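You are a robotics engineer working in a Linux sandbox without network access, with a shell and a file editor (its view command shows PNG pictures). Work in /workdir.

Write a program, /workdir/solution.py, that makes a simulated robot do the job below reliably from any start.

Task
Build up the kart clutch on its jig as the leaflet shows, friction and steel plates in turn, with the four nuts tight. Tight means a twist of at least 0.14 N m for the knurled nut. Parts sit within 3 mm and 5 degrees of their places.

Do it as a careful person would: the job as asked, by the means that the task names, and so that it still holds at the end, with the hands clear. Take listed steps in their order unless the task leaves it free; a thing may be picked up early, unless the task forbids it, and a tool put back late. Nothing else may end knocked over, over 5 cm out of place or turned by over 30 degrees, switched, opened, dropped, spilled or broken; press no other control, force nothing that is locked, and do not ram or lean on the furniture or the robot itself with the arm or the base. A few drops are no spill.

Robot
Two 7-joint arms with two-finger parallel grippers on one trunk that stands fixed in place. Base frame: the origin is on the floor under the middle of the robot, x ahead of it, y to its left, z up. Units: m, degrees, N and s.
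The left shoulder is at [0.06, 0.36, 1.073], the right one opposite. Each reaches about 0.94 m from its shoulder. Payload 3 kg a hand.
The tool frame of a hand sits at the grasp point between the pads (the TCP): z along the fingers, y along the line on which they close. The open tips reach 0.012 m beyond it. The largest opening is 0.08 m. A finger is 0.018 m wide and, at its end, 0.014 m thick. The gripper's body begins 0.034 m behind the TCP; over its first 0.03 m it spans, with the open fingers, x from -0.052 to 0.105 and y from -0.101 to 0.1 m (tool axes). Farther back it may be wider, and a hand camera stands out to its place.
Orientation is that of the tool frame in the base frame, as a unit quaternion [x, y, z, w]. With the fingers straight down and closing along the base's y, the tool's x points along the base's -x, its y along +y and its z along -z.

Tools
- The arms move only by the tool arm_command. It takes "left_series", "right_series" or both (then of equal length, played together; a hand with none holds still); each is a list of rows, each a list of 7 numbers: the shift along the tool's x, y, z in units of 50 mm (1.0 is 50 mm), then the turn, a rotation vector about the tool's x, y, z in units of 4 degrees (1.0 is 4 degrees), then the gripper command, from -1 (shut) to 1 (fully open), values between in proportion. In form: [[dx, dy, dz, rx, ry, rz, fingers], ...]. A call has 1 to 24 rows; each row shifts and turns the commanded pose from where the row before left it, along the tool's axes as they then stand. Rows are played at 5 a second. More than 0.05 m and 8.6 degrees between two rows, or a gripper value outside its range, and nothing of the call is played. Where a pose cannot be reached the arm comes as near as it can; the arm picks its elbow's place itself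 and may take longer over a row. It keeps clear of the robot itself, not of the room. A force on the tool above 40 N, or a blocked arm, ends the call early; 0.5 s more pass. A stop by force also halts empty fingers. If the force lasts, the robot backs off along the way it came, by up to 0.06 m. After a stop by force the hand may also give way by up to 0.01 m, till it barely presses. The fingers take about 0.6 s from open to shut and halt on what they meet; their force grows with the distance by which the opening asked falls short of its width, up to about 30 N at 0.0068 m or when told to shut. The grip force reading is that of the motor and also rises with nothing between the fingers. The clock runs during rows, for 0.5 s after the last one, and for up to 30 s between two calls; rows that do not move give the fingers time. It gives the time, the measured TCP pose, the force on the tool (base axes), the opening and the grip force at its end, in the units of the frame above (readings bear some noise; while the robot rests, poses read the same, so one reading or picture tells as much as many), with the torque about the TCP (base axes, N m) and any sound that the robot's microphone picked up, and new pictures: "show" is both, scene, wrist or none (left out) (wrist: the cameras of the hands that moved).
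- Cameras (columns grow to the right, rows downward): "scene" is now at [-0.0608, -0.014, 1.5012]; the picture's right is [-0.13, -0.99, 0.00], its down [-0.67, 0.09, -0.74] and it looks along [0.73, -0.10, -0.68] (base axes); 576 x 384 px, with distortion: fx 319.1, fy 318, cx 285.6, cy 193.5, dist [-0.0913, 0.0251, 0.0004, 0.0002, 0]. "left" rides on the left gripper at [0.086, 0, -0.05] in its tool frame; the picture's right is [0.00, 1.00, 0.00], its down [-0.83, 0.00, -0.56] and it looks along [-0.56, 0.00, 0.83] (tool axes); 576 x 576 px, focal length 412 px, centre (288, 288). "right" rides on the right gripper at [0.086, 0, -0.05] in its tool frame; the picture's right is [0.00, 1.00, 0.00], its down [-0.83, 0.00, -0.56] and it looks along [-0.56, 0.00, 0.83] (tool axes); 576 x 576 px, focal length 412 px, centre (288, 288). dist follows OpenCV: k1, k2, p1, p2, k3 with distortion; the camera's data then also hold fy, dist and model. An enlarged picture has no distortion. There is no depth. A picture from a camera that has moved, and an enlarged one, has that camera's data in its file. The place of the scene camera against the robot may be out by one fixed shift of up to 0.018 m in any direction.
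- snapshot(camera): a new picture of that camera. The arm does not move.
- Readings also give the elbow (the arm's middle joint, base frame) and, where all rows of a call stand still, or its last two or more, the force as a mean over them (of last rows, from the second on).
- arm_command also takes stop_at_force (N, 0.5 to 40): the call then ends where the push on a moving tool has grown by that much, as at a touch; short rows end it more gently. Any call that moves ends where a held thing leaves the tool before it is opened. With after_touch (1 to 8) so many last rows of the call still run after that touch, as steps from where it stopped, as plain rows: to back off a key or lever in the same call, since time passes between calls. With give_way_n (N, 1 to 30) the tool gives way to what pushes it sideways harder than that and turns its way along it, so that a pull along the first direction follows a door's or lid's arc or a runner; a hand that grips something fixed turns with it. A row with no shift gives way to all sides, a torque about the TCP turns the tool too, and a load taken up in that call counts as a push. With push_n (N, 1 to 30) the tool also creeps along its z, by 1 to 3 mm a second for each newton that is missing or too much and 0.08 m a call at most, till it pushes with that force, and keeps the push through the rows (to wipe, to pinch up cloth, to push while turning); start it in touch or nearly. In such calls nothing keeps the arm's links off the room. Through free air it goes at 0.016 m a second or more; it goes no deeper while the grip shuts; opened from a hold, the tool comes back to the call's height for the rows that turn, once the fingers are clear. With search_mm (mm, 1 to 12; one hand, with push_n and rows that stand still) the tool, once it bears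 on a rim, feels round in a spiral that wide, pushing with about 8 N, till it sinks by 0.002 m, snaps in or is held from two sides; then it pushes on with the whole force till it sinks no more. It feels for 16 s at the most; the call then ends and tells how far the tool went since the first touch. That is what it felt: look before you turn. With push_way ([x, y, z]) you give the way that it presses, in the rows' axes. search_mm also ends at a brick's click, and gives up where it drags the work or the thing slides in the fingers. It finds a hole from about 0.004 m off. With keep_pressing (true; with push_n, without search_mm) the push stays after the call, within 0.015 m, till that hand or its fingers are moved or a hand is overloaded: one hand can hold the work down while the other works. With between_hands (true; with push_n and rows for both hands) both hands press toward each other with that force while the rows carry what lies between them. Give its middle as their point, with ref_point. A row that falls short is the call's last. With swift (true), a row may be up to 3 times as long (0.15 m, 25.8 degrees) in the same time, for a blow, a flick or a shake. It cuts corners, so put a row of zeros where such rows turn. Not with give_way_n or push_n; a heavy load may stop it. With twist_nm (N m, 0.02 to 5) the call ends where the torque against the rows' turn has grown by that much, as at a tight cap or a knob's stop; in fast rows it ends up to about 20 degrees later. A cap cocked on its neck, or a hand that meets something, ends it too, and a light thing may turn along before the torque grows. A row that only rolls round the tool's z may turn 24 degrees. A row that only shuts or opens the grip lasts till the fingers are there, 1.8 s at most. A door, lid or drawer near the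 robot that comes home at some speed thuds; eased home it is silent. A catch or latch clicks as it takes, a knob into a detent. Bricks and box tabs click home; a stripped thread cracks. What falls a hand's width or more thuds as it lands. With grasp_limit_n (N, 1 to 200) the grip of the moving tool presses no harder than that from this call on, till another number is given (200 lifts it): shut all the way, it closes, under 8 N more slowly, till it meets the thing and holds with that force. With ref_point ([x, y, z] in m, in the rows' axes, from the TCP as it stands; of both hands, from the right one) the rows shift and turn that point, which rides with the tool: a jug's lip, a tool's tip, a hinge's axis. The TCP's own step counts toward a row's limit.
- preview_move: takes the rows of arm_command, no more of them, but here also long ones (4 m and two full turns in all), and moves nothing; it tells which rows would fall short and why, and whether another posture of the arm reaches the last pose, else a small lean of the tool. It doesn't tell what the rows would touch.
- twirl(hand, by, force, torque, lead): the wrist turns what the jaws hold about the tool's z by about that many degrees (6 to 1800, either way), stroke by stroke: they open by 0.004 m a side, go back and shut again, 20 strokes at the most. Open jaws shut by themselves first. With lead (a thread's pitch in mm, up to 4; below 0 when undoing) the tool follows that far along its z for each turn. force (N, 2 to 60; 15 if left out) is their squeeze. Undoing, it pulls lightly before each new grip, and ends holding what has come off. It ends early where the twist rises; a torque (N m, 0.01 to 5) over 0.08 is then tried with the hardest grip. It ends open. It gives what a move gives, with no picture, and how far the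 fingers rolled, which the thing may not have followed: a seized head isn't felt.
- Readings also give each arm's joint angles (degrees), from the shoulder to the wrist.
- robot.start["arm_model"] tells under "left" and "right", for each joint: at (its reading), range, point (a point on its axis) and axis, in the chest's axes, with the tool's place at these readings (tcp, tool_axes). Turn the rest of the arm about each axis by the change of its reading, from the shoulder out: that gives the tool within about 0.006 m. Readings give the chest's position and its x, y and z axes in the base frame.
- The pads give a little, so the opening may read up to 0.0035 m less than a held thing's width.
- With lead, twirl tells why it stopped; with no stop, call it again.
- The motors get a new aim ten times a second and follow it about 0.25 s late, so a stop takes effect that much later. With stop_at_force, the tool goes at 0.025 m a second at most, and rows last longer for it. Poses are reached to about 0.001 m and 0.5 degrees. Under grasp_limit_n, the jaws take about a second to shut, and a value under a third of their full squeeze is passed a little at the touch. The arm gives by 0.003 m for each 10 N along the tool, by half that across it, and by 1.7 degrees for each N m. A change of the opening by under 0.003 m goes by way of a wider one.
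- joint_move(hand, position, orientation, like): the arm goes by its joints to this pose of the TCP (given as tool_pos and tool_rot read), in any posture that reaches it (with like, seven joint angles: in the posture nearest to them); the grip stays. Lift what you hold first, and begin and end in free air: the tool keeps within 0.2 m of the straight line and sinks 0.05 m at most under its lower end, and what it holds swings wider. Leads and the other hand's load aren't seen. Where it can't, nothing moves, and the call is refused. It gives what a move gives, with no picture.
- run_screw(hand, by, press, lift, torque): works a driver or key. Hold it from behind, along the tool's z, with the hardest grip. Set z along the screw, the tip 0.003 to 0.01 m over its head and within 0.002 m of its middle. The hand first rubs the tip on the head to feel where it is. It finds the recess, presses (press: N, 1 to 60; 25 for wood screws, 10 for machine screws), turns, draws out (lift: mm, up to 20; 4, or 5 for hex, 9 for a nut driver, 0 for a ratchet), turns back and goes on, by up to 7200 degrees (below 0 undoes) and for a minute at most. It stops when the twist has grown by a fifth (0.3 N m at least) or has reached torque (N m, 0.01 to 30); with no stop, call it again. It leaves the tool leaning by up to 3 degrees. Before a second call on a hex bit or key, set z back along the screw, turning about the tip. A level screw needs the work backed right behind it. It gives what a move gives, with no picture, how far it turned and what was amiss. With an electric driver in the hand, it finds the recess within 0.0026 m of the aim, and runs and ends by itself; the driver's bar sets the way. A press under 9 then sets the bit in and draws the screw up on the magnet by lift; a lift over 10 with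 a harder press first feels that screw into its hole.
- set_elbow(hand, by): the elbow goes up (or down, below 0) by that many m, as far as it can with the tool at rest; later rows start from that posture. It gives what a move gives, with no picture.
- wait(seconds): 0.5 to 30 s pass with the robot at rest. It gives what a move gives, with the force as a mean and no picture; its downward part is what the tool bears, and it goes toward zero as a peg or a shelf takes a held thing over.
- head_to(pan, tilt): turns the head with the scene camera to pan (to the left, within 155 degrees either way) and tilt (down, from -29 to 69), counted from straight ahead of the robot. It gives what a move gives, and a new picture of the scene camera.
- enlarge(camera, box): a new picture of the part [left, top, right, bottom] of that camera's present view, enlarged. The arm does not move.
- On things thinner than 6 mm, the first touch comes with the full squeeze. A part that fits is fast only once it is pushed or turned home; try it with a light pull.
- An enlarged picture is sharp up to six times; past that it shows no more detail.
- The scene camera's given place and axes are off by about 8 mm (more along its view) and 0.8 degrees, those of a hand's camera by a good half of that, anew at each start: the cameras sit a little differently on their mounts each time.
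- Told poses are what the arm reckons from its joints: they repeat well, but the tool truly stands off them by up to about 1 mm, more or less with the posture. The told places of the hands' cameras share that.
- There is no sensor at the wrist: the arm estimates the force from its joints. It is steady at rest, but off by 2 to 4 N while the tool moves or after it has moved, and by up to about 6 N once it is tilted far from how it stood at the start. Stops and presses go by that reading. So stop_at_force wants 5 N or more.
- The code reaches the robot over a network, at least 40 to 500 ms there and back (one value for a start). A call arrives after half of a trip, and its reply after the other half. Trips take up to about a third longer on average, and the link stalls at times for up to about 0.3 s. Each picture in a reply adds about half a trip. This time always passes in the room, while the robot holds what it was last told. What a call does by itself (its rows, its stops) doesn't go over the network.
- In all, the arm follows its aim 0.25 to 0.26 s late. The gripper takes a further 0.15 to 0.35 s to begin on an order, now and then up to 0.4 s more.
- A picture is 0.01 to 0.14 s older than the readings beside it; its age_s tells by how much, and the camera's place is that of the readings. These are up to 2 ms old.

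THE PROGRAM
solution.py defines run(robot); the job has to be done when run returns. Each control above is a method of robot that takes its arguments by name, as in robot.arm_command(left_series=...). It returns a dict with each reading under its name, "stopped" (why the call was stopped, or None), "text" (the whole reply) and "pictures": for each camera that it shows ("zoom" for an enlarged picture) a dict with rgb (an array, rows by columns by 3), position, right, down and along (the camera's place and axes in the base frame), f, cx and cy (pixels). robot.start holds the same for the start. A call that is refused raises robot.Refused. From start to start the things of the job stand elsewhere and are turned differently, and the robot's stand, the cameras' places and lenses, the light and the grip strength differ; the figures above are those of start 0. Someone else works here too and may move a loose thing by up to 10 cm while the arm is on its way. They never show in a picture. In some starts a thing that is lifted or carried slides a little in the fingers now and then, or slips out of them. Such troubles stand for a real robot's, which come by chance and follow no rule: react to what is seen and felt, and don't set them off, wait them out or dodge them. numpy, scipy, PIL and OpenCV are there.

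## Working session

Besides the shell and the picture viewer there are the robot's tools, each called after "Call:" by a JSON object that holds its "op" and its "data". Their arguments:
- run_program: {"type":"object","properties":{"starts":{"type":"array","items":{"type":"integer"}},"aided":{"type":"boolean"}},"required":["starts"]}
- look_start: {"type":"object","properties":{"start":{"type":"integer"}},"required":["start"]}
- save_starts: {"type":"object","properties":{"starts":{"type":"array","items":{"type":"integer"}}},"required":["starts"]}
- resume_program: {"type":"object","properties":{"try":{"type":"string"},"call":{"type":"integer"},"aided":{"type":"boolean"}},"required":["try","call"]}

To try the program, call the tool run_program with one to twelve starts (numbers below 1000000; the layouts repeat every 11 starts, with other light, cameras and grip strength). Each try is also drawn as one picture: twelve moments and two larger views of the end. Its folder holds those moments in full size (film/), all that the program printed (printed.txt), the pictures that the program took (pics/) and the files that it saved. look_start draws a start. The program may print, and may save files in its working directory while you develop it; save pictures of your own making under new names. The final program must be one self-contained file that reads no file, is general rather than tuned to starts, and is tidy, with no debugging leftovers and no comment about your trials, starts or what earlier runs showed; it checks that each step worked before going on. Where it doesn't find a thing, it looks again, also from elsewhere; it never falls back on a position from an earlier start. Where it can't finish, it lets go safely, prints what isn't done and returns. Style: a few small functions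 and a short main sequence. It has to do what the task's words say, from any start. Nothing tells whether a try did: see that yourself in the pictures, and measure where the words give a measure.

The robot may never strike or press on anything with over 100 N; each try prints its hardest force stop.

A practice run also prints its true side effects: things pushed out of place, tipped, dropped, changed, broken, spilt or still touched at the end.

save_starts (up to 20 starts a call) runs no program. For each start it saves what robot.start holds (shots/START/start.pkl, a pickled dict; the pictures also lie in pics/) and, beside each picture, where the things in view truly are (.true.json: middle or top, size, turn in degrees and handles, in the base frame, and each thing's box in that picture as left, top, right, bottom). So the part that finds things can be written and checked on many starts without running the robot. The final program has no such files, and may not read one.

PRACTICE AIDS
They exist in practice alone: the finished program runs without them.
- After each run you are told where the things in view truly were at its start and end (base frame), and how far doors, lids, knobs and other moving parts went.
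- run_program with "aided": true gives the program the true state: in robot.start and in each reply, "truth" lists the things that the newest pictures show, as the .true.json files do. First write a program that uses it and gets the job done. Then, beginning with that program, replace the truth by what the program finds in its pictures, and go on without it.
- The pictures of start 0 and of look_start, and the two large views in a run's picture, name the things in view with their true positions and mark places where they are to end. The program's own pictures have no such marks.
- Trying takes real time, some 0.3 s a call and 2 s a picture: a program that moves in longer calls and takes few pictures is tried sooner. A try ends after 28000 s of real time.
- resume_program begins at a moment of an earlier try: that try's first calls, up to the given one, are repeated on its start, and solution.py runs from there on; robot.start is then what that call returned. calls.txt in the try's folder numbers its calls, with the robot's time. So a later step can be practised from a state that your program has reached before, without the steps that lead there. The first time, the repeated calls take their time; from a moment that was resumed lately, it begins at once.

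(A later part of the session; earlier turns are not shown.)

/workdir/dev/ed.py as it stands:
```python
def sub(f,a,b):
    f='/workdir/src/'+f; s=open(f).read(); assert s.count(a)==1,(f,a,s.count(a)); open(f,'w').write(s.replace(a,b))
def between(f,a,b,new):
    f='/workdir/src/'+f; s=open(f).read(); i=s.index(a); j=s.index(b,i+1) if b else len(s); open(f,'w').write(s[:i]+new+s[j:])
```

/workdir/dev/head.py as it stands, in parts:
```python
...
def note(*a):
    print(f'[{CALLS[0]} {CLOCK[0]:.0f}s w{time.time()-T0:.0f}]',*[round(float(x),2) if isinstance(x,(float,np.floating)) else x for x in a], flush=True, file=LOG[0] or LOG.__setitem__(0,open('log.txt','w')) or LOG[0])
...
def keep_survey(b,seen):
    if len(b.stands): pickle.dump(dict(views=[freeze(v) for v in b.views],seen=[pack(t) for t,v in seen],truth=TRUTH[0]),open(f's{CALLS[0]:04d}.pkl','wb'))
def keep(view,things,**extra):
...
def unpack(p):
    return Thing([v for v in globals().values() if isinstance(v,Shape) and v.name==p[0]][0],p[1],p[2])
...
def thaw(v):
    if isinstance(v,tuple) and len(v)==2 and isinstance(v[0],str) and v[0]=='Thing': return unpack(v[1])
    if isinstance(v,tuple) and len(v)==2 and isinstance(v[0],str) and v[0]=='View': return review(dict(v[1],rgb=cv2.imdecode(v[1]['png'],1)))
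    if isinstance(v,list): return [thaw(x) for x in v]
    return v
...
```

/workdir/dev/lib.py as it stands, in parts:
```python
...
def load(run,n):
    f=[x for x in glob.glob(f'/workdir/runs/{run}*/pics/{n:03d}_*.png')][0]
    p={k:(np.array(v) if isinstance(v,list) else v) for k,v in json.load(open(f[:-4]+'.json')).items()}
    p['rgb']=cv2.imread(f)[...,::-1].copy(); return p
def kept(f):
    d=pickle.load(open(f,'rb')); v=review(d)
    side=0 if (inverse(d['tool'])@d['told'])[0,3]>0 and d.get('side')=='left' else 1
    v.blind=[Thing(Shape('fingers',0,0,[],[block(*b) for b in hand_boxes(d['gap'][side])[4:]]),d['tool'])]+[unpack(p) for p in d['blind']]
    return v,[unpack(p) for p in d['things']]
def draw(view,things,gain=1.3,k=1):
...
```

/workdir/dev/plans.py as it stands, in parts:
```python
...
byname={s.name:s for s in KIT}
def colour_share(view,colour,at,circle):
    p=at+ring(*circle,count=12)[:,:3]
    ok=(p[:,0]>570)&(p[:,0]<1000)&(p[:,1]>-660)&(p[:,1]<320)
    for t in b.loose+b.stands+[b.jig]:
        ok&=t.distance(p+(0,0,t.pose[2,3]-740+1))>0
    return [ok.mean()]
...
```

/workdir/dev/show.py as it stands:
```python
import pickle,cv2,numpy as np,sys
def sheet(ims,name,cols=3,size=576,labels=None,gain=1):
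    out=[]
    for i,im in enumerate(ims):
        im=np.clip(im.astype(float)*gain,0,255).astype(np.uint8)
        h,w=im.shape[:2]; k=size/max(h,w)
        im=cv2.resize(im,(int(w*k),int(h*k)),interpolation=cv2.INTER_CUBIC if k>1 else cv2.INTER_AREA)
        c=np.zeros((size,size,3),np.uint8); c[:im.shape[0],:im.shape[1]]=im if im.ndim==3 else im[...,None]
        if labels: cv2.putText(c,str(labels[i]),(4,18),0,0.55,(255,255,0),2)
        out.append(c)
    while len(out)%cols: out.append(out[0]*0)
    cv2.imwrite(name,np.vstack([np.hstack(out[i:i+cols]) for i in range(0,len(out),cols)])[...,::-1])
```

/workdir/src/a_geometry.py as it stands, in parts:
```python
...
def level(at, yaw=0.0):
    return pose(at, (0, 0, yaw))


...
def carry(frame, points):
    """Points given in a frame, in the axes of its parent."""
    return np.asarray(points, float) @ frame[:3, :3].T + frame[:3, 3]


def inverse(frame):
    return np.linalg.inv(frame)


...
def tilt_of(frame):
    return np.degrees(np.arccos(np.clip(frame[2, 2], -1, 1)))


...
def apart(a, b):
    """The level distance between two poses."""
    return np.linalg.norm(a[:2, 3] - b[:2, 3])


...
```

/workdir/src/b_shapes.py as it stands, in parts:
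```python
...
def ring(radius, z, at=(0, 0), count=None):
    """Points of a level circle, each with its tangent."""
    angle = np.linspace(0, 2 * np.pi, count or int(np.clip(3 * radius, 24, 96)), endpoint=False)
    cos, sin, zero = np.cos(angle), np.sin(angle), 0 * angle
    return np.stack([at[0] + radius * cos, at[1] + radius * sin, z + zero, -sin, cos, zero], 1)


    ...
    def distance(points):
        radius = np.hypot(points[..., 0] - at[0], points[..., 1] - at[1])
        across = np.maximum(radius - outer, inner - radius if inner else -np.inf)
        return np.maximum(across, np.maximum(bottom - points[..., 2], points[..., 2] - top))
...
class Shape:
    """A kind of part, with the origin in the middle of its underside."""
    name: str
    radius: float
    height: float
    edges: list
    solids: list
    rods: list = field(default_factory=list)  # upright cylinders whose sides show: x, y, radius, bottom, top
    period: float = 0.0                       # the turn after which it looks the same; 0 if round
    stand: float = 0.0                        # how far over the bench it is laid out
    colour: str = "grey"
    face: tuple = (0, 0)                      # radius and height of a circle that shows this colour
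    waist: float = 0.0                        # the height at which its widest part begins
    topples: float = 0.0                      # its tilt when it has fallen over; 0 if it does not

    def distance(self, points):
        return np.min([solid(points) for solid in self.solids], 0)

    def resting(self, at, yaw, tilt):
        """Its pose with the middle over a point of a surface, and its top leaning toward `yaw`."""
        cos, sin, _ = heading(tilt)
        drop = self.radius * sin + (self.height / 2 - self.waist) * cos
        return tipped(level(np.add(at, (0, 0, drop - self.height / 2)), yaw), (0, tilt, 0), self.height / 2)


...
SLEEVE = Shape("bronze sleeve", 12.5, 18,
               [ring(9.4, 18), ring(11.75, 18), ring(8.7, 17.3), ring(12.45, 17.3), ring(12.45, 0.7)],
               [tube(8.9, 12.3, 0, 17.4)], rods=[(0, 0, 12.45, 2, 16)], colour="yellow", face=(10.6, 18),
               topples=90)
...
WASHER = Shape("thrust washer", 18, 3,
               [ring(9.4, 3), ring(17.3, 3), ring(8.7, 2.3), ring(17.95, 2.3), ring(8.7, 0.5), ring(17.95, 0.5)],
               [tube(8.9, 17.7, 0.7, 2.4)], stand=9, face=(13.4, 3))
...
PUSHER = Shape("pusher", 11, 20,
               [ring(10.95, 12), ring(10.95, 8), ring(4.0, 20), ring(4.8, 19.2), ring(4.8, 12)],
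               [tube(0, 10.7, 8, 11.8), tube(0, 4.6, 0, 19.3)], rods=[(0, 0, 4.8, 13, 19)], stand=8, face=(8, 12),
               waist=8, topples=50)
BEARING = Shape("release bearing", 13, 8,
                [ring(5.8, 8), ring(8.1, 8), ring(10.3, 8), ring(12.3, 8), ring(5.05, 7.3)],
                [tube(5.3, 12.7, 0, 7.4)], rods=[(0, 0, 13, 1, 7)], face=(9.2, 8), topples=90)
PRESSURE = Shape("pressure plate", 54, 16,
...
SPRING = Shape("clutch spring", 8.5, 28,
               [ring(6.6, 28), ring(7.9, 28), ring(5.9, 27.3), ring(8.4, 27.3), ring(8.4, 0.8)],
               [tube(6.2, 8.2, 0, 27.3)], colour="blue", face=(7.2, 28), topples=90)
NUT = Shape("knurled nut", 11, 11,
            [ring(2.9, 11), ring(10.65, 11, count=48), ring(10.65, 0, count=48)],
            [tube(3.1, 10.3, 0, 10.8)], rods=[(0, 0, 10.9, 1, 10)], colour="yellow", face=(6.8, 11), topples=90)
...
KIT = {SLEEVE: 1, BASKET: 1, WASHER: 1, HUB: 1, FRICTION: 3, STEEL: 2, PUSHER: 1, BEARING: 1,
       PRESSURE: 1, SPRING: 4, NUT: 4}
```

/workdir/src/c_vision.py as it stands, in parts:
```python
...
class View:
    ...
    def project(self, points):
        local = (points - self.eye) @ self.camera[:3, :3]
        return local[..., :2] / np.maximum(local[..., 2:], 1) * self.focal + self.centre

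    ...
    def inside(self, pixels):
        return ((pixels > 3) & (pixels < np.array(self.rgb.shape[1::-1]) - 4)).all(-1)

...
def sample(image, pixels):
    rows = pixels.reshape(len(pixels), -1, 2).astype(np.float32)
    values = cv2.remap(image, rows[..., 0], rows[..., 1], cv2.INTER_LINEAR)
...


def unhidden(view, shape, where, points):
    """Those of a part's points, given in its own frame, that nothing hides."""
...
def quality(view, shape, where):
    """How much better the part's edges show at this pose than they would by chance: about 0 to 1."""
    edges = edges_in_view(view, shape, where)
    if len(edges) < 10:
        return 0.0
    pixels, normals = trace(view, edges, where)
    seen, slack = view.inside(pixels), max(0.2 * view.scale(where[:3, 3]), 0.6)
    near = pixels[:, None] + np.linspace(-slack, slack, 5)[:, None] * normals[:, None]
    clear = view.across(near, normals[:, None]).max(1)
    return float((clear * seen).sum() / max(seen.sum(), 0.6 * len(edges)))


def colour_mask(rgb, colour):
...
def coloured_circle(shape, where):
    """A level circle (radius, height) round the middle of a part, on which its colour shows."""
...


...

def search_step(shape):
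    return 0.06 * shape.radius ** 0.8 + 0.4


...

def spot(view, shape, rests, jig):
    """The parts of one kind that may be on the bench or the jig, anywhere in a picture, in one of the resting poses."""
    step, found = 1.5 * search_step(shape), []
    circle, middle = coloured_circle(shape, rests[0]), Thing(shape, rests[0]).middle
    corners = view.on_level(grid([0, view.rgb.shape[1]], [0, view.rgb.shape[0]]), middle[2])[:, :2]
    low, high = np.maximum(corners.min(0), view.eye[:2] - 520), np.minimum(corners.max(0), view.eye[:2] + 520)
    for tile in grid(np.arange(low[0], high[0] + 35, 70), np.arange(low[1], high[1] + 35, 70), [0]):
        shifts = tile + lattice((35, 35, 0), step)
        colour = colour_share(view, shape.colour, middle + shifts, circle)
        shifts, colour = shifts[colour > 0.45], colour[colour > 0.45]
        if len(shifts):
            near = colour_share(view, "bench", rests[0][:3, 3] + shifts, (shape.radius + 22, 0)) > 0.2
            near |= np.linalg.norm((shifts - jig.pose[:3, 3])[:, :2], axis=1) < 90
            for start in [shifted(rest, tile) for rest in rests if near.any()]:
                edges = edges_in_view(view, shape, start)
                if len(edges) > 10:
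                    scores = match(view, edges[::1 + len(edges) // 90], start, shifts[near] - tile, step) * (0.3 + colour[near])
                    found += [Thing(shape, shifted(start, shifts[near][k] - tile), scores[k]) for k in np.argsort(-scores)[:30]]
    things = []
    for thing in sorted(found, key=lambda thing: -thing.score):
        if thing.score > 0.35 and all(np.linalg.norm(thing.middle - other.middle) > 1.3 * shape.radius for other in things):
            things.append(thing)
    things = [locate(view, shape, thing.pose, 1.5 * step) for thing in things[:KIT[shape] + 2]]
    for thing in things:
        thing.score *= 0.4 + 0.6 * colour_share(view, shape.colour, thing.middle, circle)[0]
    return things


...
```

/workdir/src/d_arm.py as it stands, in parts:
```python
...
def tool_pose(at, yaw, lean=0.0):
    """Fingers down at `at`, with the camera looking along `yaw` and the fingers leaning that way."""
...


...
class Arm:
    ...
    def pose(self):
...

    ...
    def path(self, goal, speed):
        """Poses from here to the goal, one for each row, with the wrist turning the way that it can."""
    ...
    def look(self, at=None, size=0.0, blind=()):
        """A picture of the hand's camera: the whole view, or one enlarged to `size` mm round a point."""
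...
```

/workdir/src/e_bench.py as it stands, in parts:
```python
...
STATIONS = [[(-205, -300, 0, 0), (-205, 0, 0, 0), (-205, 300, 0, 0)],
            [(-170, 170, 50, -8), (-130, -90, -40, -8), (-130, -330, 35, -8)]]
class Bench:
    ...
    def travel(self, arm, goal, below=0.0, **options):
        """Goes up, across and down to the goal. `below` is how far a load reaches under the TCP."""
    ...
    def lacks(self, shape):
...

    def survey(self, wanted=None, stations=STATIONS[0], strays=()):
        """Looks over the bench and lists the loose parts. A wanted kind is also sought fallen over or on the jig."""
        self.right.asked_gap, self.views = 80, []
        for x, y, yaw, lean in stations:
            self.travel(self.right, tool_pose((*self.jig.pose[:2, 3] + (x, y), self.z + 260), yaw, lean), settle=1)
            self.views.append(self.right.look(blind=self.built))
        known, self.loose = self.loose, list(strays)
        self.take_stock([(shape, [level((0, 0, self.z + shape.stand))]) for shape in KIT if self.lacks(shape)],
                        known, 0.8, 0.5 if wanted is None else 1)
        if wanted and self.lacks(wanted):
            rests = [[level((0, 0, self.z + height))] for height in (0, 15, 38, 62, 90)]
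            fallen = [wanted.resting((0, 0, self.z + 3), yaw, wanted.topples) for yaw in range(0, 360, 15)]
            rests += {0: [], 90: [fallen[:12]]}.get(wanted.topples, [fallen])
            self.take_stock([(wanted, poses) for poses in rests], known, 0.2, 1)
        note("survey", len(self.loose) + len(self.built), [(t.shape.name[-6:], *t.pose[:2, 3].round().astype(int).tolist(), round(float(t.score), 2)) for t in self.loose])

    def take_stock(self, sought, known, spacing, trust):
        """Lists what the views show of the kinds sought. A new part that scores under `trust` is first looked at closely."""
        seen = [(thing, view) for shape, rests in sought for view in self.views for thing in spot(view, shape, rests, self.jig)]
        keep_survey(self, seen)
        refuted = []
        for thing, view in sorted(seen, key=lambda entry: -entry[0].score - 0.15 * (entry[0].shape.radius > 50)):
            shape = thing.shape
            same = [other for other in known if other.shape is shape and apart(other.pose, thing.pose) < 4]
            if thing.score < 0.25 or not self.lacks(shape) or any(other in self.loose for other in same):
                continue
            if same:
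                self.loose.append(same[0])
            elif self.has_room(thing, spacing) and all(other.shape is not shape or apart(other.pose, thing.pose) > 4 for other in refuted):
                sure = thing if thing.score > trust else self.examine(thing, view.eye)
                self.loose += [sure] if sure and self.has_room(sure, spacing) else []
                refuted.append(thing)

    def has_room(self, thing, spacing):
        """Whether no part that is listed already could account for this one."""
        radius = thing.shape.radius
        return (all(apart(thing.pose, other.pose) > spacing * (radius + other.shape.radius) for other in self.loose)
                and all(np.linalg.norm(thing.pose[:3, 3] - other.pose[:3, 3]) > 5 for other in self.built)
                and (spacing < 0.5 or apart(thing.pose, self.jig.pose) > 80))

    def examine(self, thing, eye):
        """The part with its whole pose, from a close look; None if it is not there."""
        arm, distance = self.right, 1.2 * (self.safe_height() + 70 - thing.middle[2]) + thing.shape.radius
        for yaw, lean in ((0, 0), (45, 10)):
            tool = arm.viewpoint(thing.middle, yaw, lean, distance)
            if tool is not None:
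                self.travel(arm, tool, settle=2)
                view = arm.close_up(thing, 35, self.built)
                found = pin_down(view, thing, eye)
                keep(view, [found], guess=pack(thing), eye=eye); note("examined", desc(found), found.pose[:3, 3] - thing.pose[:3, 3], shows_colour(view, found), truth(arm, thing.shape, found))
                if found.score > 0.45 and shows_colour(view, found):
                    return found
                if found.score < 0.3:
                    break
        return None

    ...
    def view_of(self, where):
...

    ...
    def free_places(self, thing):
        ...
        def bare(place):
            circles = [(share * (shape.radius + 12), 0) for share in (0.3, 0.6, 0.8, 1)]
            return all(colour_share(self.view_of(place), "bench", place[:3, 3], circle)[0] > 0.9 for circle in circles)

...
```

Call:
{"op": "resume_program", "data": {"try": "020_start18", "call": 106, "aided": true}}

```text
start 18: the program ran to its end; ended at 346 s after 52 calls; force stops 0; side effects: none; picture: runs/022_start18/film.png
truly, at the start (base frame, m): bronze sleeve middle [0.747, -0.079, 0.749], turned -84.0 degrees; clutch basket middle [0.889, -0.363, 0.763], turned -103.0 degrees; thrust washer middle [0.72, -0.292, 0.75], turned -113.0 degrees; clutch hub middle [0.878, -0.526, 0.77], turned -112.0 degrees; friction plate middle [0.656, 0.051, 0.754], turned -95.0 degrees; steel plate middle [0.66, -0.415, 0.753], turned -67.0 degrees; friction plate middle [0.669, 0.211, 0.754], turned -95.0 degrees; steel plate middle [0.722, -0.563, 0.753], turned -67.0 degrees; friction plate middle [0.827, 0.142, 0.754], turned -84.0 degrees; pusher middle [0.724, -0.141, 0.758], turned -94.0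 degrees; release bearing middle [0.747, -0.194, 0.744], turned -57.0 degrees; pressure plate middle [0.844, -0.017, 0.76], turned -84.0 degrees; clutch spring middle [0.679, -0.07, 0.754], turned -75.0 degrees; clutch spring middle [0.675, -0.13, 0.754], turned -70.0 degrees; clutch spring middle [0.663, -0.2, 0.754], turned -89.0 degrees; clutch spring middle [0.667, -0.271, 0.754], turned -109.0 degrees
truly, at the end (base frame, m): bronze sleeve middle [0.835, -0.171, 0.771], turned -69.0 degrees; clutch basket middle [0.836, -0.171, 0.785], turned -46.0 degrees; thrust washer middle [0.835, -0.17, 0.781], turned 24.0 degrees; friction plate middle [0.656, 0.051, 0.754], turned -95.0 degrees; steel plate middle [0.66, -0.415, 0.753], turned -67.0 degrees; friction plate middle [0.669, 0.211, 0.754], turned -95.0 degrees; steel plate middle [0.722, -0.563, 0.753], turned -67.0 degrees; friction plate middle [0.827, 0.142, 0.754], turned -84.0 degrees; release bearing middle [0.694, -0.23, 0.744], turned -57.0 degrees; pressure plate middle [0.844, -0.017, 0.76], turned -84.0 degrees; clutch spring middle [0.679, -0.07, 0.754], turned -75.0 degrees; clutch spring middle [0.675, -0.13, 0.754], turned -70.0 degrees; clutch spring middle [0.663, -0.2, 0.754], turned -89.0 degrees; clutch spring middle [0.667, -0.271, 0.754], turned -109.0 degrees; knurled nut middle [0.631, -0.078, 0.745], turned -86.0 degrees; knurled nut middle [0.604, -0.132, 0.745], turned -82.0 degrees
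Looking again, as the thrust washer is not where it was.
steps done
```

```bash
cd /workdir && for r in 021_start15 022_start18; do echo == $r; cut -c1-260 runs/$r/log.txt; done
```

```text
== 021_start15
[97 0s w197] PICK thrust washer right lean 4 merit 18.03 yaws -15 15 tilt 0.0
[101 247s w201] hover thrust washer [ 717.88 -232.5   749.17] yaw -15.0 tilt 0.0 q 0.32 [-1.98  7.11 -0.  ] T[702, -263, 740, 756] y-50.0 t21
[101 247s w201] SETBACK the thrust washer is not where it was
[104 251s w206] seat thrust washer [ 834.92 -169.92  780.04] yaw 0.0 tilt 0.1 q 0.25 [ 0.01 -0.19 -0.13] [0.25, 0.31] False T[702, -263, 740, 756] y-50.0 t21
[106 254s w210] seat thrust washer [ 835.04 -169.77  780.21] yaw 0.0 tilt 0.1 q 0.22 [ 0.13 -0.04  0.04] [0.22, 0.29] False T[702, -263, 740, 756] y-50.0 t21
[114 294s w274] examined thrust washer [ 702.16 -261.91  746.56] yaw 0.0 tilt 21.0 q 0.82 [ 1.47  0.   -2.6 ] True T[702, -263, 740, 756] y-50.0 t21
[114 294s w274] survey 20 [(' plate', 671, -533, 0.71), (' plate', 880, 45, 0.7), ('washer', 702, -262, 0.82), (' plate', 663, -374, 0.68), (' plate', 722, 57, 0.66), ('ed nut', 601, -275, 0.79), (' plate', 697, 215, 0.63), ('ed nut', 591, -48, 0.76), ('ch hub
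[114 294s w274] PICK thrust washer right lean 4 merit 15.02 yaws 28 15 tilt 21.04
[117 299s w279] hover thrust washer [ 702.52 -262.12  746.56] yaw 28.2 tilt 21.0 q 0.82 [ 0.36 -0.21 -0.  ] T[702, -263, 740, 756] y-50.0 t21
[118 303s w282] line up [-0.8  -0.24 -0.09]
[122 309s w288] shut 34.2 43.7 [-0.09 -0.03  1.25] [ 2.5 -1.4  0.2]
[126 314s w298] in hand thrust washer [ 834.57 -169.68  818.11] yaw 15.1 tilt 0.4 q 0.81 [ 0.12  0.27 -0.19] [ 0.29  0.38 -0.  ] T[834, -170, 818, 821] y-64.0 t0
[126 314s w298] aim shaft 0.6 [-0.1  -0.53 -0.06]
[128 318s w303] lowered [0.34 0.45 0.01] [-0.1 -2.   1.6]
[132 322s w308] seat thrust washer [ 834.91 -169.42  780.23] yaw 0.0 tilt 0.1 q 0.74 [0.   0.31 0.06] [0.74, 0.74] True T[835, -170, 780, 783] y-63.0 t0
[132 322s w308]   again clutch basket [ 835.59 -169.93  762.43] yaw -0.0 tilt 0.3 q 0.68 [ 0.29 -0.28 -0.01]
[132 322s w308] CK 3
== 022_start18
[106 0s w228] PICK thrust washer right lean 4 merit 18.23 yaws 0 15 tilt 0.0
[109 241s w233] hover thrust washer [ 720.35 -286.88  750.9 ] yaw 0.0 tilt 0.0 q 0.31 [-0.55  4.72 -0.  ] T[744, -212, 740, 743] y177.0 t0
[109 241s w233] SETBACK the thrust washer is not where it was
[112 245s w237] seat thrust washer [ 834.95 -170.74  782.05] yaw -0.1 tilt 0.3 q 0.24 [0.04 0.12 0.15] [0.24, 0.32] False T[744, -212, 740, 743] y177.0 t0
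[114 248s w241] seat thrust washer [ 834.88 -170.85  781.56] yaw -0.1 tilt 0.2 q 0.25 [-0.03  0.01 -0.34] [0.25, 0.32] False T[744, -212, 740, 743] y177.0 t0
[122 283s w297] examined thrust washer [ 744.49 -212.71  742.16] yaw -0.0 tilt 0.0 q 0.80 [ 5.52 -0.98 -8.74] True T[744, -212, 740, 743] y177.0 t0
[124 287s w302] examined release bearing [ 989.34 -135.96  721.33] yaw 0.1 tilt 19.9 q 0.24 [ 26.17   0.27 -20.58] False T[694, -230, 740, 748] y-57.0 t0
[126 290s w306] examined pusher [ 683.57 -232.13  754.03] yaw -0.8 tilt 15.4 q 0.62 [-0.97 -5.33  4.12] True T?
[126 290s w306] survey 20 [(' plate', 661, -415, 0.72), (' plate', 656, 52, 0.72), (' plate', 670, 211, 0.69), (' plate', 844, -16, 0.66), (' plate', 722, -562, 0.66), ('ch hub', 878, -526, 0.64), ('ed nut', 604, -132, 0.79), ('ed nut', 627, -293, 0.74), (' pl
[126 290s w308] PICK thrust washer right lean -14 merit 6.92 yaws -165 30 tilt 0.0
[130 301s w319] hover thrust washer [ 743.69 -212.62  742.16] yaw -165.0 tilt 0.0 q 0.80 [-0.8   0.08 -0.  ] T[744, -212, 740, 743] y177.0 t0
[133 307s w325] shut 34.1 31.9 [-0.16  0.55 -0.39] [0.6 0.6 0. ]
[137 315s w338] in hand thrust washer [ 776.05 -310.22  822.07] yaw 30.2 tilt 0.1 q 0.72 [ 0.67 -0.11  0.21] [ 0.02  0.24 -0.  ] T[776, -309, 820, 823] y18.0 t0
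[139 320s w344] lowered [-0.37 -0.24  0.46] [-0.3  0.3  0.4]
[142 324s w348] PICK thrust washer right lean 4 merit 15.99 yaws 15 15 tilt 0.0
[146 329s w352] hover thrust washer [ 774.43 -310.93  741.8 ] yaw 15.0 tilt 0.0 q 0.84 [-0.48 -0.08  0.  ] T[775, -310, 740, 743] y17.0 t0
[149 335s w357] shut 34.3 32.0 [0.45 0.42 0.1 ] [ 0.7 -0.5  1.1]
[152 339s w362] in hand thrust washer [ 835.58 -170.12  822.01] yaw 15.0 tilt 0.5 q 0.85 [ 0.91 -0.17  0.7 ] [-0.15  0.15  0.  ] T[837, -169, 819, 823] y24.0 t1
[152 339s w362] aim shaft 0.63 [-0.53 -0.21 -0.1 ]
[154 343s w366] lowered [-0.1  -0.15  0.6 ] [1.6 0.1 2.7]
[158 346s w370] seat thrust washer [ 835.   -170.8   782.24] yaw -0.1 tilt 0.1 q 0.76 [0.09 0.06 0.33] [0.76, 0.76] True T[835, -170, 780, 783] y24.0 t0
[158 346s w370]   again clutch basket [ 835.31 -171.75  764.38] yaw -0.1 tilt 0.3 q 0.70 [ 0.11 -0.1  -0.03]
[158 346s w370] CK 3
```

```bash
cd /workdir && grep "survey" runs/022_start18/log.txt; cat > /tmp/t.py <<'E'
exec(open('/workdir/dev/lib.py').read())
d=pickle.load(open(glob.glob('/workdir/runs/022_start18/s0*.pkl')[0],'rb'))
views=[thaw(v) for v in d['views']]
for n,p,s in d['seen']:
    if n in('pusher','release bearing'): print(n,p[:3,3].round(),round(s,2))
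st=pickle.load(open('/workdir/runs/020_start18/ck_2.pkl','rb'))['bench']
print([(t.shape.name,t.pose[:3,3].round()) for t in thaw(st['loose']) if t.shape in(PUSHER,BEARING)])
ims=[draw(views[1],[unpack(p) for p in d['seen'] if p[0] in('pusher','release bearing')])]
for f in sorted(glob.glob('/workdir/runs/022_start18/k012[246]*.pkl')): ims.append(draw(*kept(f)))
sheet(ims,'/workdir/tmp/a.png',2,700)
E
python3 /tmp/t.py
```

```text
[126 290s w306] survey 20 [(' plate', 661, -415, 0.72), (' plate', 656, 52, 0.72), (' plate', 670, 211, 0.69), (' plate', 844, -16, 0.66), (' plate', 722, -562, 0.66), ('ch hub', 878, -526, 0.64), ('ed nut', 604, -132, 0.79), ('ed nut', 627, -293, 0.74), (' plate', 828, 143, 0.58), ('ed nut', 613, -204, 0.76), ('ed nut', 632, -78, 0.73), ('washer', 744, -213, 0.8), ('spring', 668, -271, 0.68), ('spring', 679, -70, 0.68), ('spring', 663, -200, 0.66), ('spring', 675, -130, 0.66), ('pusher', 684, -232, 0.62), ('earing', 694, -230, 0.7)]
pusher [ 766. -239.  750.] 0.47
pusher [ 831. -525.  750.] 0.36
pusher [ 887. -505.  750.] 0.38
pusher [ 685. -227.  750.] 0.64
pusher [ 724. -141.  750.] 0.6
pusher [ 951. -145.  750.] 0.46
pusher [ 973. -190.  750.] 0.43
pusher [ 948. -191.  750.] 0.39
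pusher [ 966. -206.  750.] 0.33
release bearing [ 909. -231.  742.] 0.34
release bearing [ 884. -198.  742.] 0.62
release bearing [ 904. -540.  742.] 0.49
release bearing [ 694. -230.  742.] 0.55
release bearing [ 963. -136.  742.] 0.67
release bearing [ 731. -141.  742.] 0.48
release bearing [995. -49. 742.] 0.43
release bearing [1016.   11.  742.] 0.38
release bearing [ 902. -112.  742.] 0.41
[('release bearing', array([ 694., -230.,  742.])), ('pusher', array([ 724., -141.,  750.]))]
```

View /workdir/tmp/a.png

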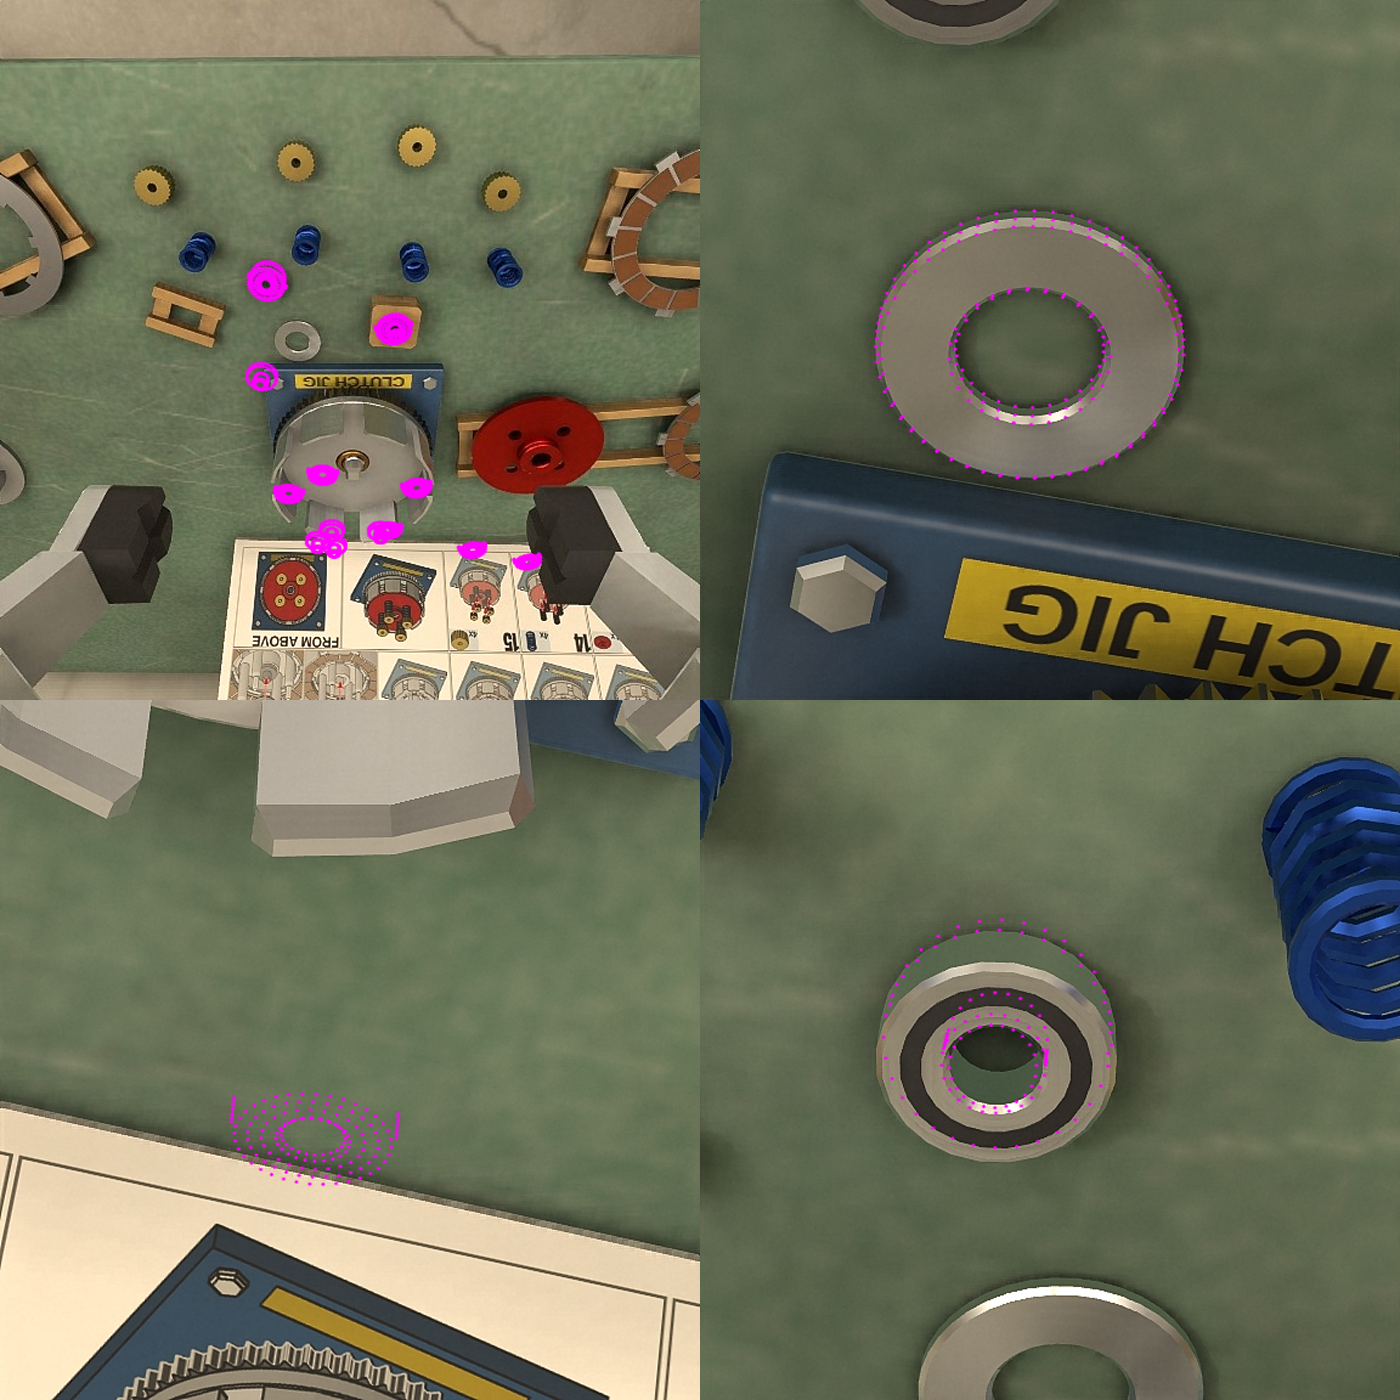

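```bash
cd /workdir && cat > /tmp/e.py <<'E'
import sys,re; sys.path.insert(0,'/workdir/dev')
from ed import *
f='/workdir/src/b_shapes.py'; s=open(f).read()
s=re.sub(r'face=\((\d[\d.]*), (\d[\d.]*)\)',r'face=[(\1, \2)]',s)
s=s.replace('face=[(8, 12)]','face=[(8, 12), (2, 20)]').replace(' rods=[(0, 0, 13, 1, 7)],','')
s=s.replace('face: tuple = (0, 0)                      # radius and height of a circle that shows this colour','face: list = field(default_factory=list)  # circles that show this colour: radius, height')
open(f,'w').write(s)
between('c_vision.py','def colour_share(','def search_step','''def colour_share(view, colour, places, circles):
    """How much of the level circles (radius, height) round each of the places shows that colour."""
    points = np.vstack([ring(*circle, count=12)[:, :3] for circle in circles])
    pixels = view.project(np.reshape(places, (-1, 1, 3)) + points)
    return (colour_mask(sample(view.rgb, pixels), colour) & view.inside(pixels)).mean(1)


def coloured_circles(shape, where):
    """Level circles round the middle of a part, on which its colour shows."""
    if tilt_of(where) > 40:
        return [(min(shape.radius, shape.height) / 3, 0)]
    return [(radius, z - shape.height / 2) for radius, z in shape.face]


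def shows_colour(view, thing):
    """Whether a part has the colour of its kind."""
    shape = thing.shape
    if tilt_of(thing.pose) > 40:
        return colour_share(view, shape.colour, thing.middle, coloured_circles(shape, thing.pose))[0] > 0.4
    face = unhidden(view, shape, thing.pose, np.vstack([ring(*circle, count=50) for circle in shape.face]))
    pixels = view.project(carry(thing.pose, face[:, :3]))
    return len(face) > 2 and colour_mask(sample(view.rgb, pixels), shape.colour).mean() > 0.6


''')
sub('c_vision.py','max(seen.sum(), 0.6 * len(edges)))','max(seen.sum(), 0.6 * len(edges), 30))')
sub('c_vision.py','''def spot(view, shape, rests, jig):
    """The parts of one kind that may be on the bench or the jig, anywhere in a picture, in one of the resting poses."""''','''def spot(view, shape, rests, jig=None):
    """The parts of one kind that may be on the bench, or also on the jig, in one of the resting poses."""''')
sub('c_vision.py','circle, middle = coloured_circle(shape','circles, middle = coloured_circles(shape')
sub('c_vision.py','middle + shifts, circle)','middle + shifts, circles)')
sub('c_vision.py','thing.middle, circle)[0]','thing.middle, circles)[0]')
sub('c_vision.py','(shape.radius + 22, 0)) > 0.2','[(shape.radius + 22, 0)]) > 0.2')
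sub('c_vision.py','''            near |= np.linalg.norm((shifts - jig.pose[:3, 3])[:, :2], axis=1) < 90
''','''            if jig:
                near |= np.linalg.norm((shifts - jig.pose[:3, 3])[:, :2], axis=1) < 90
''')
sub('e_bench.py','''            return all(colour_share(self.view_of(place), "bench", place[:3, 3], circle)[0] > 0.9 for circle in circles)''','''            return all(colour_share(self.view_of(place), "bench", place[:3, 3], [circle])[0] > 0.9 for circle in circles)''')
between('e_bench.py','''    def survey(''','''    def examine(''','''    def survey(self, wanted=None, stations=STATIONS[0], strays=()):
        """Looks over the bench and lists the loose parts. A wanted kind is also sought fallen over or on the jig."""
        self.right.asked_gap, self.views = 80, []
        for x, y, yaw, lean in stations:
            self.travel(self.right, tool_pose((*self.jig.pose[:2, 3] + (x, y), self.z + 260), yaw, lean), settle=1)
            self.views.append(self.right.look())
        known, self.loose = self.loose, list(strays)
        seen = [(thing, view) for shape in filter(self.lacks, KIT) for view in self.views
                for thing in spot(view, shape, [level((0, 0, self.z + shape.stand))])]
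        keep_survey(self, seen)
        for old in known:
            if self.lacks(old.shape) and any(thing.score > 0.3 and old.matches(thing) for thing, _ in seen):
                self.loose.append(old)
        self.take_stock(seen, trust=0.5 if wanted is None else 1, heaped=False)
        if wanted and self.lacks(wanted):
            seen = [(thing, view) for rests in self.rests_of(wanted) for view in self.views
                    for thing in spot(view, wanted, rests, self.jig)]
            keep_survey(self, seen)
            self.take_stock(seen, trust=1, heaped=True)
        note("survey", len(self.loose) + len(self.built), [(t.shape.name[-6:], *t.pose[:2, 3].round().astype(int).tolist(), round(float(t.score), 2)) for t in self.loose])

    def rests_of(self, shape):
        """Sets of poses in which a part may have come to rest after a fall."""
        upright = [[level((0, 0, self.z + height))] for height in (0, 15, 38, 62, 90)]
        yaws = range(0, 180 if shape.topples == 90 else 360, 15)
        return upright + [[shape.resting((0, 0, self.z + 3), yaw, shape.topples) for yaw in yaws]] * bool(shape.topples)

    def take_stock(self, seen, trust, heaped):
        """Adds the best of the parts seen to the list. One that scores under `trust` is first looked at closely."""
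        tried = []
        for thing, view in sorted(seen, key=lambda entry: -entry[0].score - 0.15 * (entry[0].shape.radius > 50)):
            if thing.score > 0.28 and self.lacks(thing.shape) and self.has_room(thing, heaped):
                if not any(thing.matches(other) for other in tried):
                    tried.append(thing)
                    sure = thing if thing.score > trust else self.examine(thing, view.eye)
                    self.loose += [sure] if sure and self.has_room(sure, heaped) else []

    def has_room(self, thing, heaped):
        """Whether none of the known things could account for this one. In a heap, large parts may overlap others."""
        def clashes(other):
            radii = thing.shape.radius + other.shape.radius
            return apart(thing.pose, other.pose) < radii * (0.2 if heaped and radii > 50 else 0.8)

        return (not any(map(clashes, self.loose)) and (heaped or apart(thing.pose, self.jig.pose) > 80)
                and all(np.linalg.norm(thing.pose[:3, 3] - other.pose[:3, 3]) > 5 for other in self.built))

''')
sub('b_shapes.py','''    def distance(self, points):
        return self.shape.distance(carry(inverse(self.pose), points))
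''','''    def distance(self, points):
        return self.shape.distance(carry(inverse(self.pose), points))

    def matches(self, other):
        return self.shape is other.shape and apart(self.pose, other.pose) < 4
''')
E
python3 /tmp/e.py; sed -i 's/p=at+ring(\*circle,count=12)/p=at+ring(*circle[0],count=12)/' dev/plans.py; sed -i "s/open(f's{CALLS\[0\]:04d}.pkl','wb')/open(f's{CALLS[0]:04d}_{len(seen)}.pkl','wb')/" dev/head.py
cat > /tmp/t.py <<'E'
exec(open('/workdir/dev/lib.py').read())
for run,z in (('022_start18',741.9),('021_start15',740.2)):
    d=pickle.load(open(glob.glob(f'/workdir/runs/{run}/s0*.pkl')[0],'rb'))
    views=[thaw(v) for v in d['views']]
    for shape in (PUSHER,BEARING,WASHER,SLEEVE,NUT,SPRING):
        t0=time.time()
        print(shape.name,[(*t.pose[:2,3].round().astype(int).tolist(),round(float(t.score),2)) for v in views for t in spot(v,shape,[level((0,0,z+shape.stand))]) if t.score>0.28],round(time.time()-t0,1))
E
python3 /tmp/t.py
```

```text
pusher [(766, -239, 0.48), (887, -505, 0.36), (895, -538, 0.43), (724, -141, 0.57), (766, -227, 0.5), (766, -113, 0.46), (766, -101, 0.46), (793, -138, 0.38), (978, -194, 0.45)] 3.6
release bearing [(904, -540, 0.5), (780, -225, 0.42), (693, -232, 0.43), (694, -230, 0.31), (731, -141, 0.49), (740, -210, 0.36), (995, -50, 0.45), (1016, 11, 0.38)] 2.1
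thrust washer [(739, -219, 0.49), (904, -535, 0.48), (995, -135, 0.45), (739, -212, 0.68), (998, -8, 0.4), (990, -274, 0.39), (996, -43, 0.45), (1003, 112, 0.42), (1002, 33, 0.43)] 1.8
bronze sleeve [(625, -299, 0.49), (711, -299, 0.49), (725, -141, 0.6), (605, -135, 0.43), (629, -81, 0.48), (783, 127, 0.4), (629, -74, 0.38), (872, 137, 0.42)] 1.8
knurled nut [(627, -293, 0.71), (774, -206, 0.44), (707, -305, 0.33), (722, -290, 0.31), (604, -132, 0.74), (613, -204, 0.71), (627, -293, 0.71), (632, -78, 0.69), (781, -174, 0.51), (777, -136, 0.51), (632, -78, 0.67), (774, -135, 0.47), (622, 79, 0.46), (612, 63, 0.4), (629, 227, 0.41), (786, 147, 0.44)] 1.9
clutch spring [(667, -271, 0.68), (655, -288, 0.4), (763, -239, 0.35), (668, -271, 0.66), (679, -70, 0.66), (663, -200, 0.65), (675, -130, 0.64), (666, -133, 0.55), (656, -262, 0.36), (679, -70, 0.64), (668, -53, 0.46), (764, -102, 0.33)] 1.6
pusher [(1023, -337, 0.45), (765, -240, 0.5), (1013, -280, 0.46), (735, -133, 0.56), (702, -185, 0.49), (765, -227, 0.52), (878, -99, 0.48), (973, -27, 0.45), (766, -100, 0.44)] 3.0
release bearing [(704, -264, 0.45), (1016, -242, 0.5), (864, -505, 0.45), (711, -185, 0.7), (742, -131, 0.46), (703, -260, 0.46), (978, -36, 0.49), (1038, -225, 0.45), (998, 2, 0.44)] 1.7
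thrust washer [(699, -265, 0.75), (1046, -317, 0.41), (858, -504, 0.41), (701, -262, 0.83), (1032, -330, 0.39), (1039, -288, 0.43), (973, 33, 0.42), (1015, -191, 0.43), (983, -32, 0.31)] 1.4
bronze sleeve [(706, -263, 0.31), (599, -272, 0.53), (735, -133, 0.54), (610, -124, 0.39), (592, -43, 0.46), (834, 216, 0.36), (834, 198, 0.33)] 1.4
knurled nut [(699, -264, 0.45), (1046, -311, 0.36), (1041, -283, 0.4), (729, -255, 0.36), (601, -276, 0.79), (611, -125, 0.66), (591, -48, 0.67), (597, -179, 0.66), (780, -173, 0.47), (774, -205, 0.46), (591, -48, 0.76), (679, 57, 0.48), (667, 186, 0.39), (682, 76, 0.45), (656, 201, 0.47), (745, 234, 0.42)] 1.6
clutch spring [(762, -239, 0.33), (651, -190, 0.64), (658, -253, 0.63), (671, -152, 0.63), (676, -80, 0.61), (665, -89, 0.45), (763, -113, 0.35), (764, -100, 0.51), (677, -79, 0.5), (666, -61, 0.47), (758, -93, 0.32), (777, -94, 0.35)] 1.4
```

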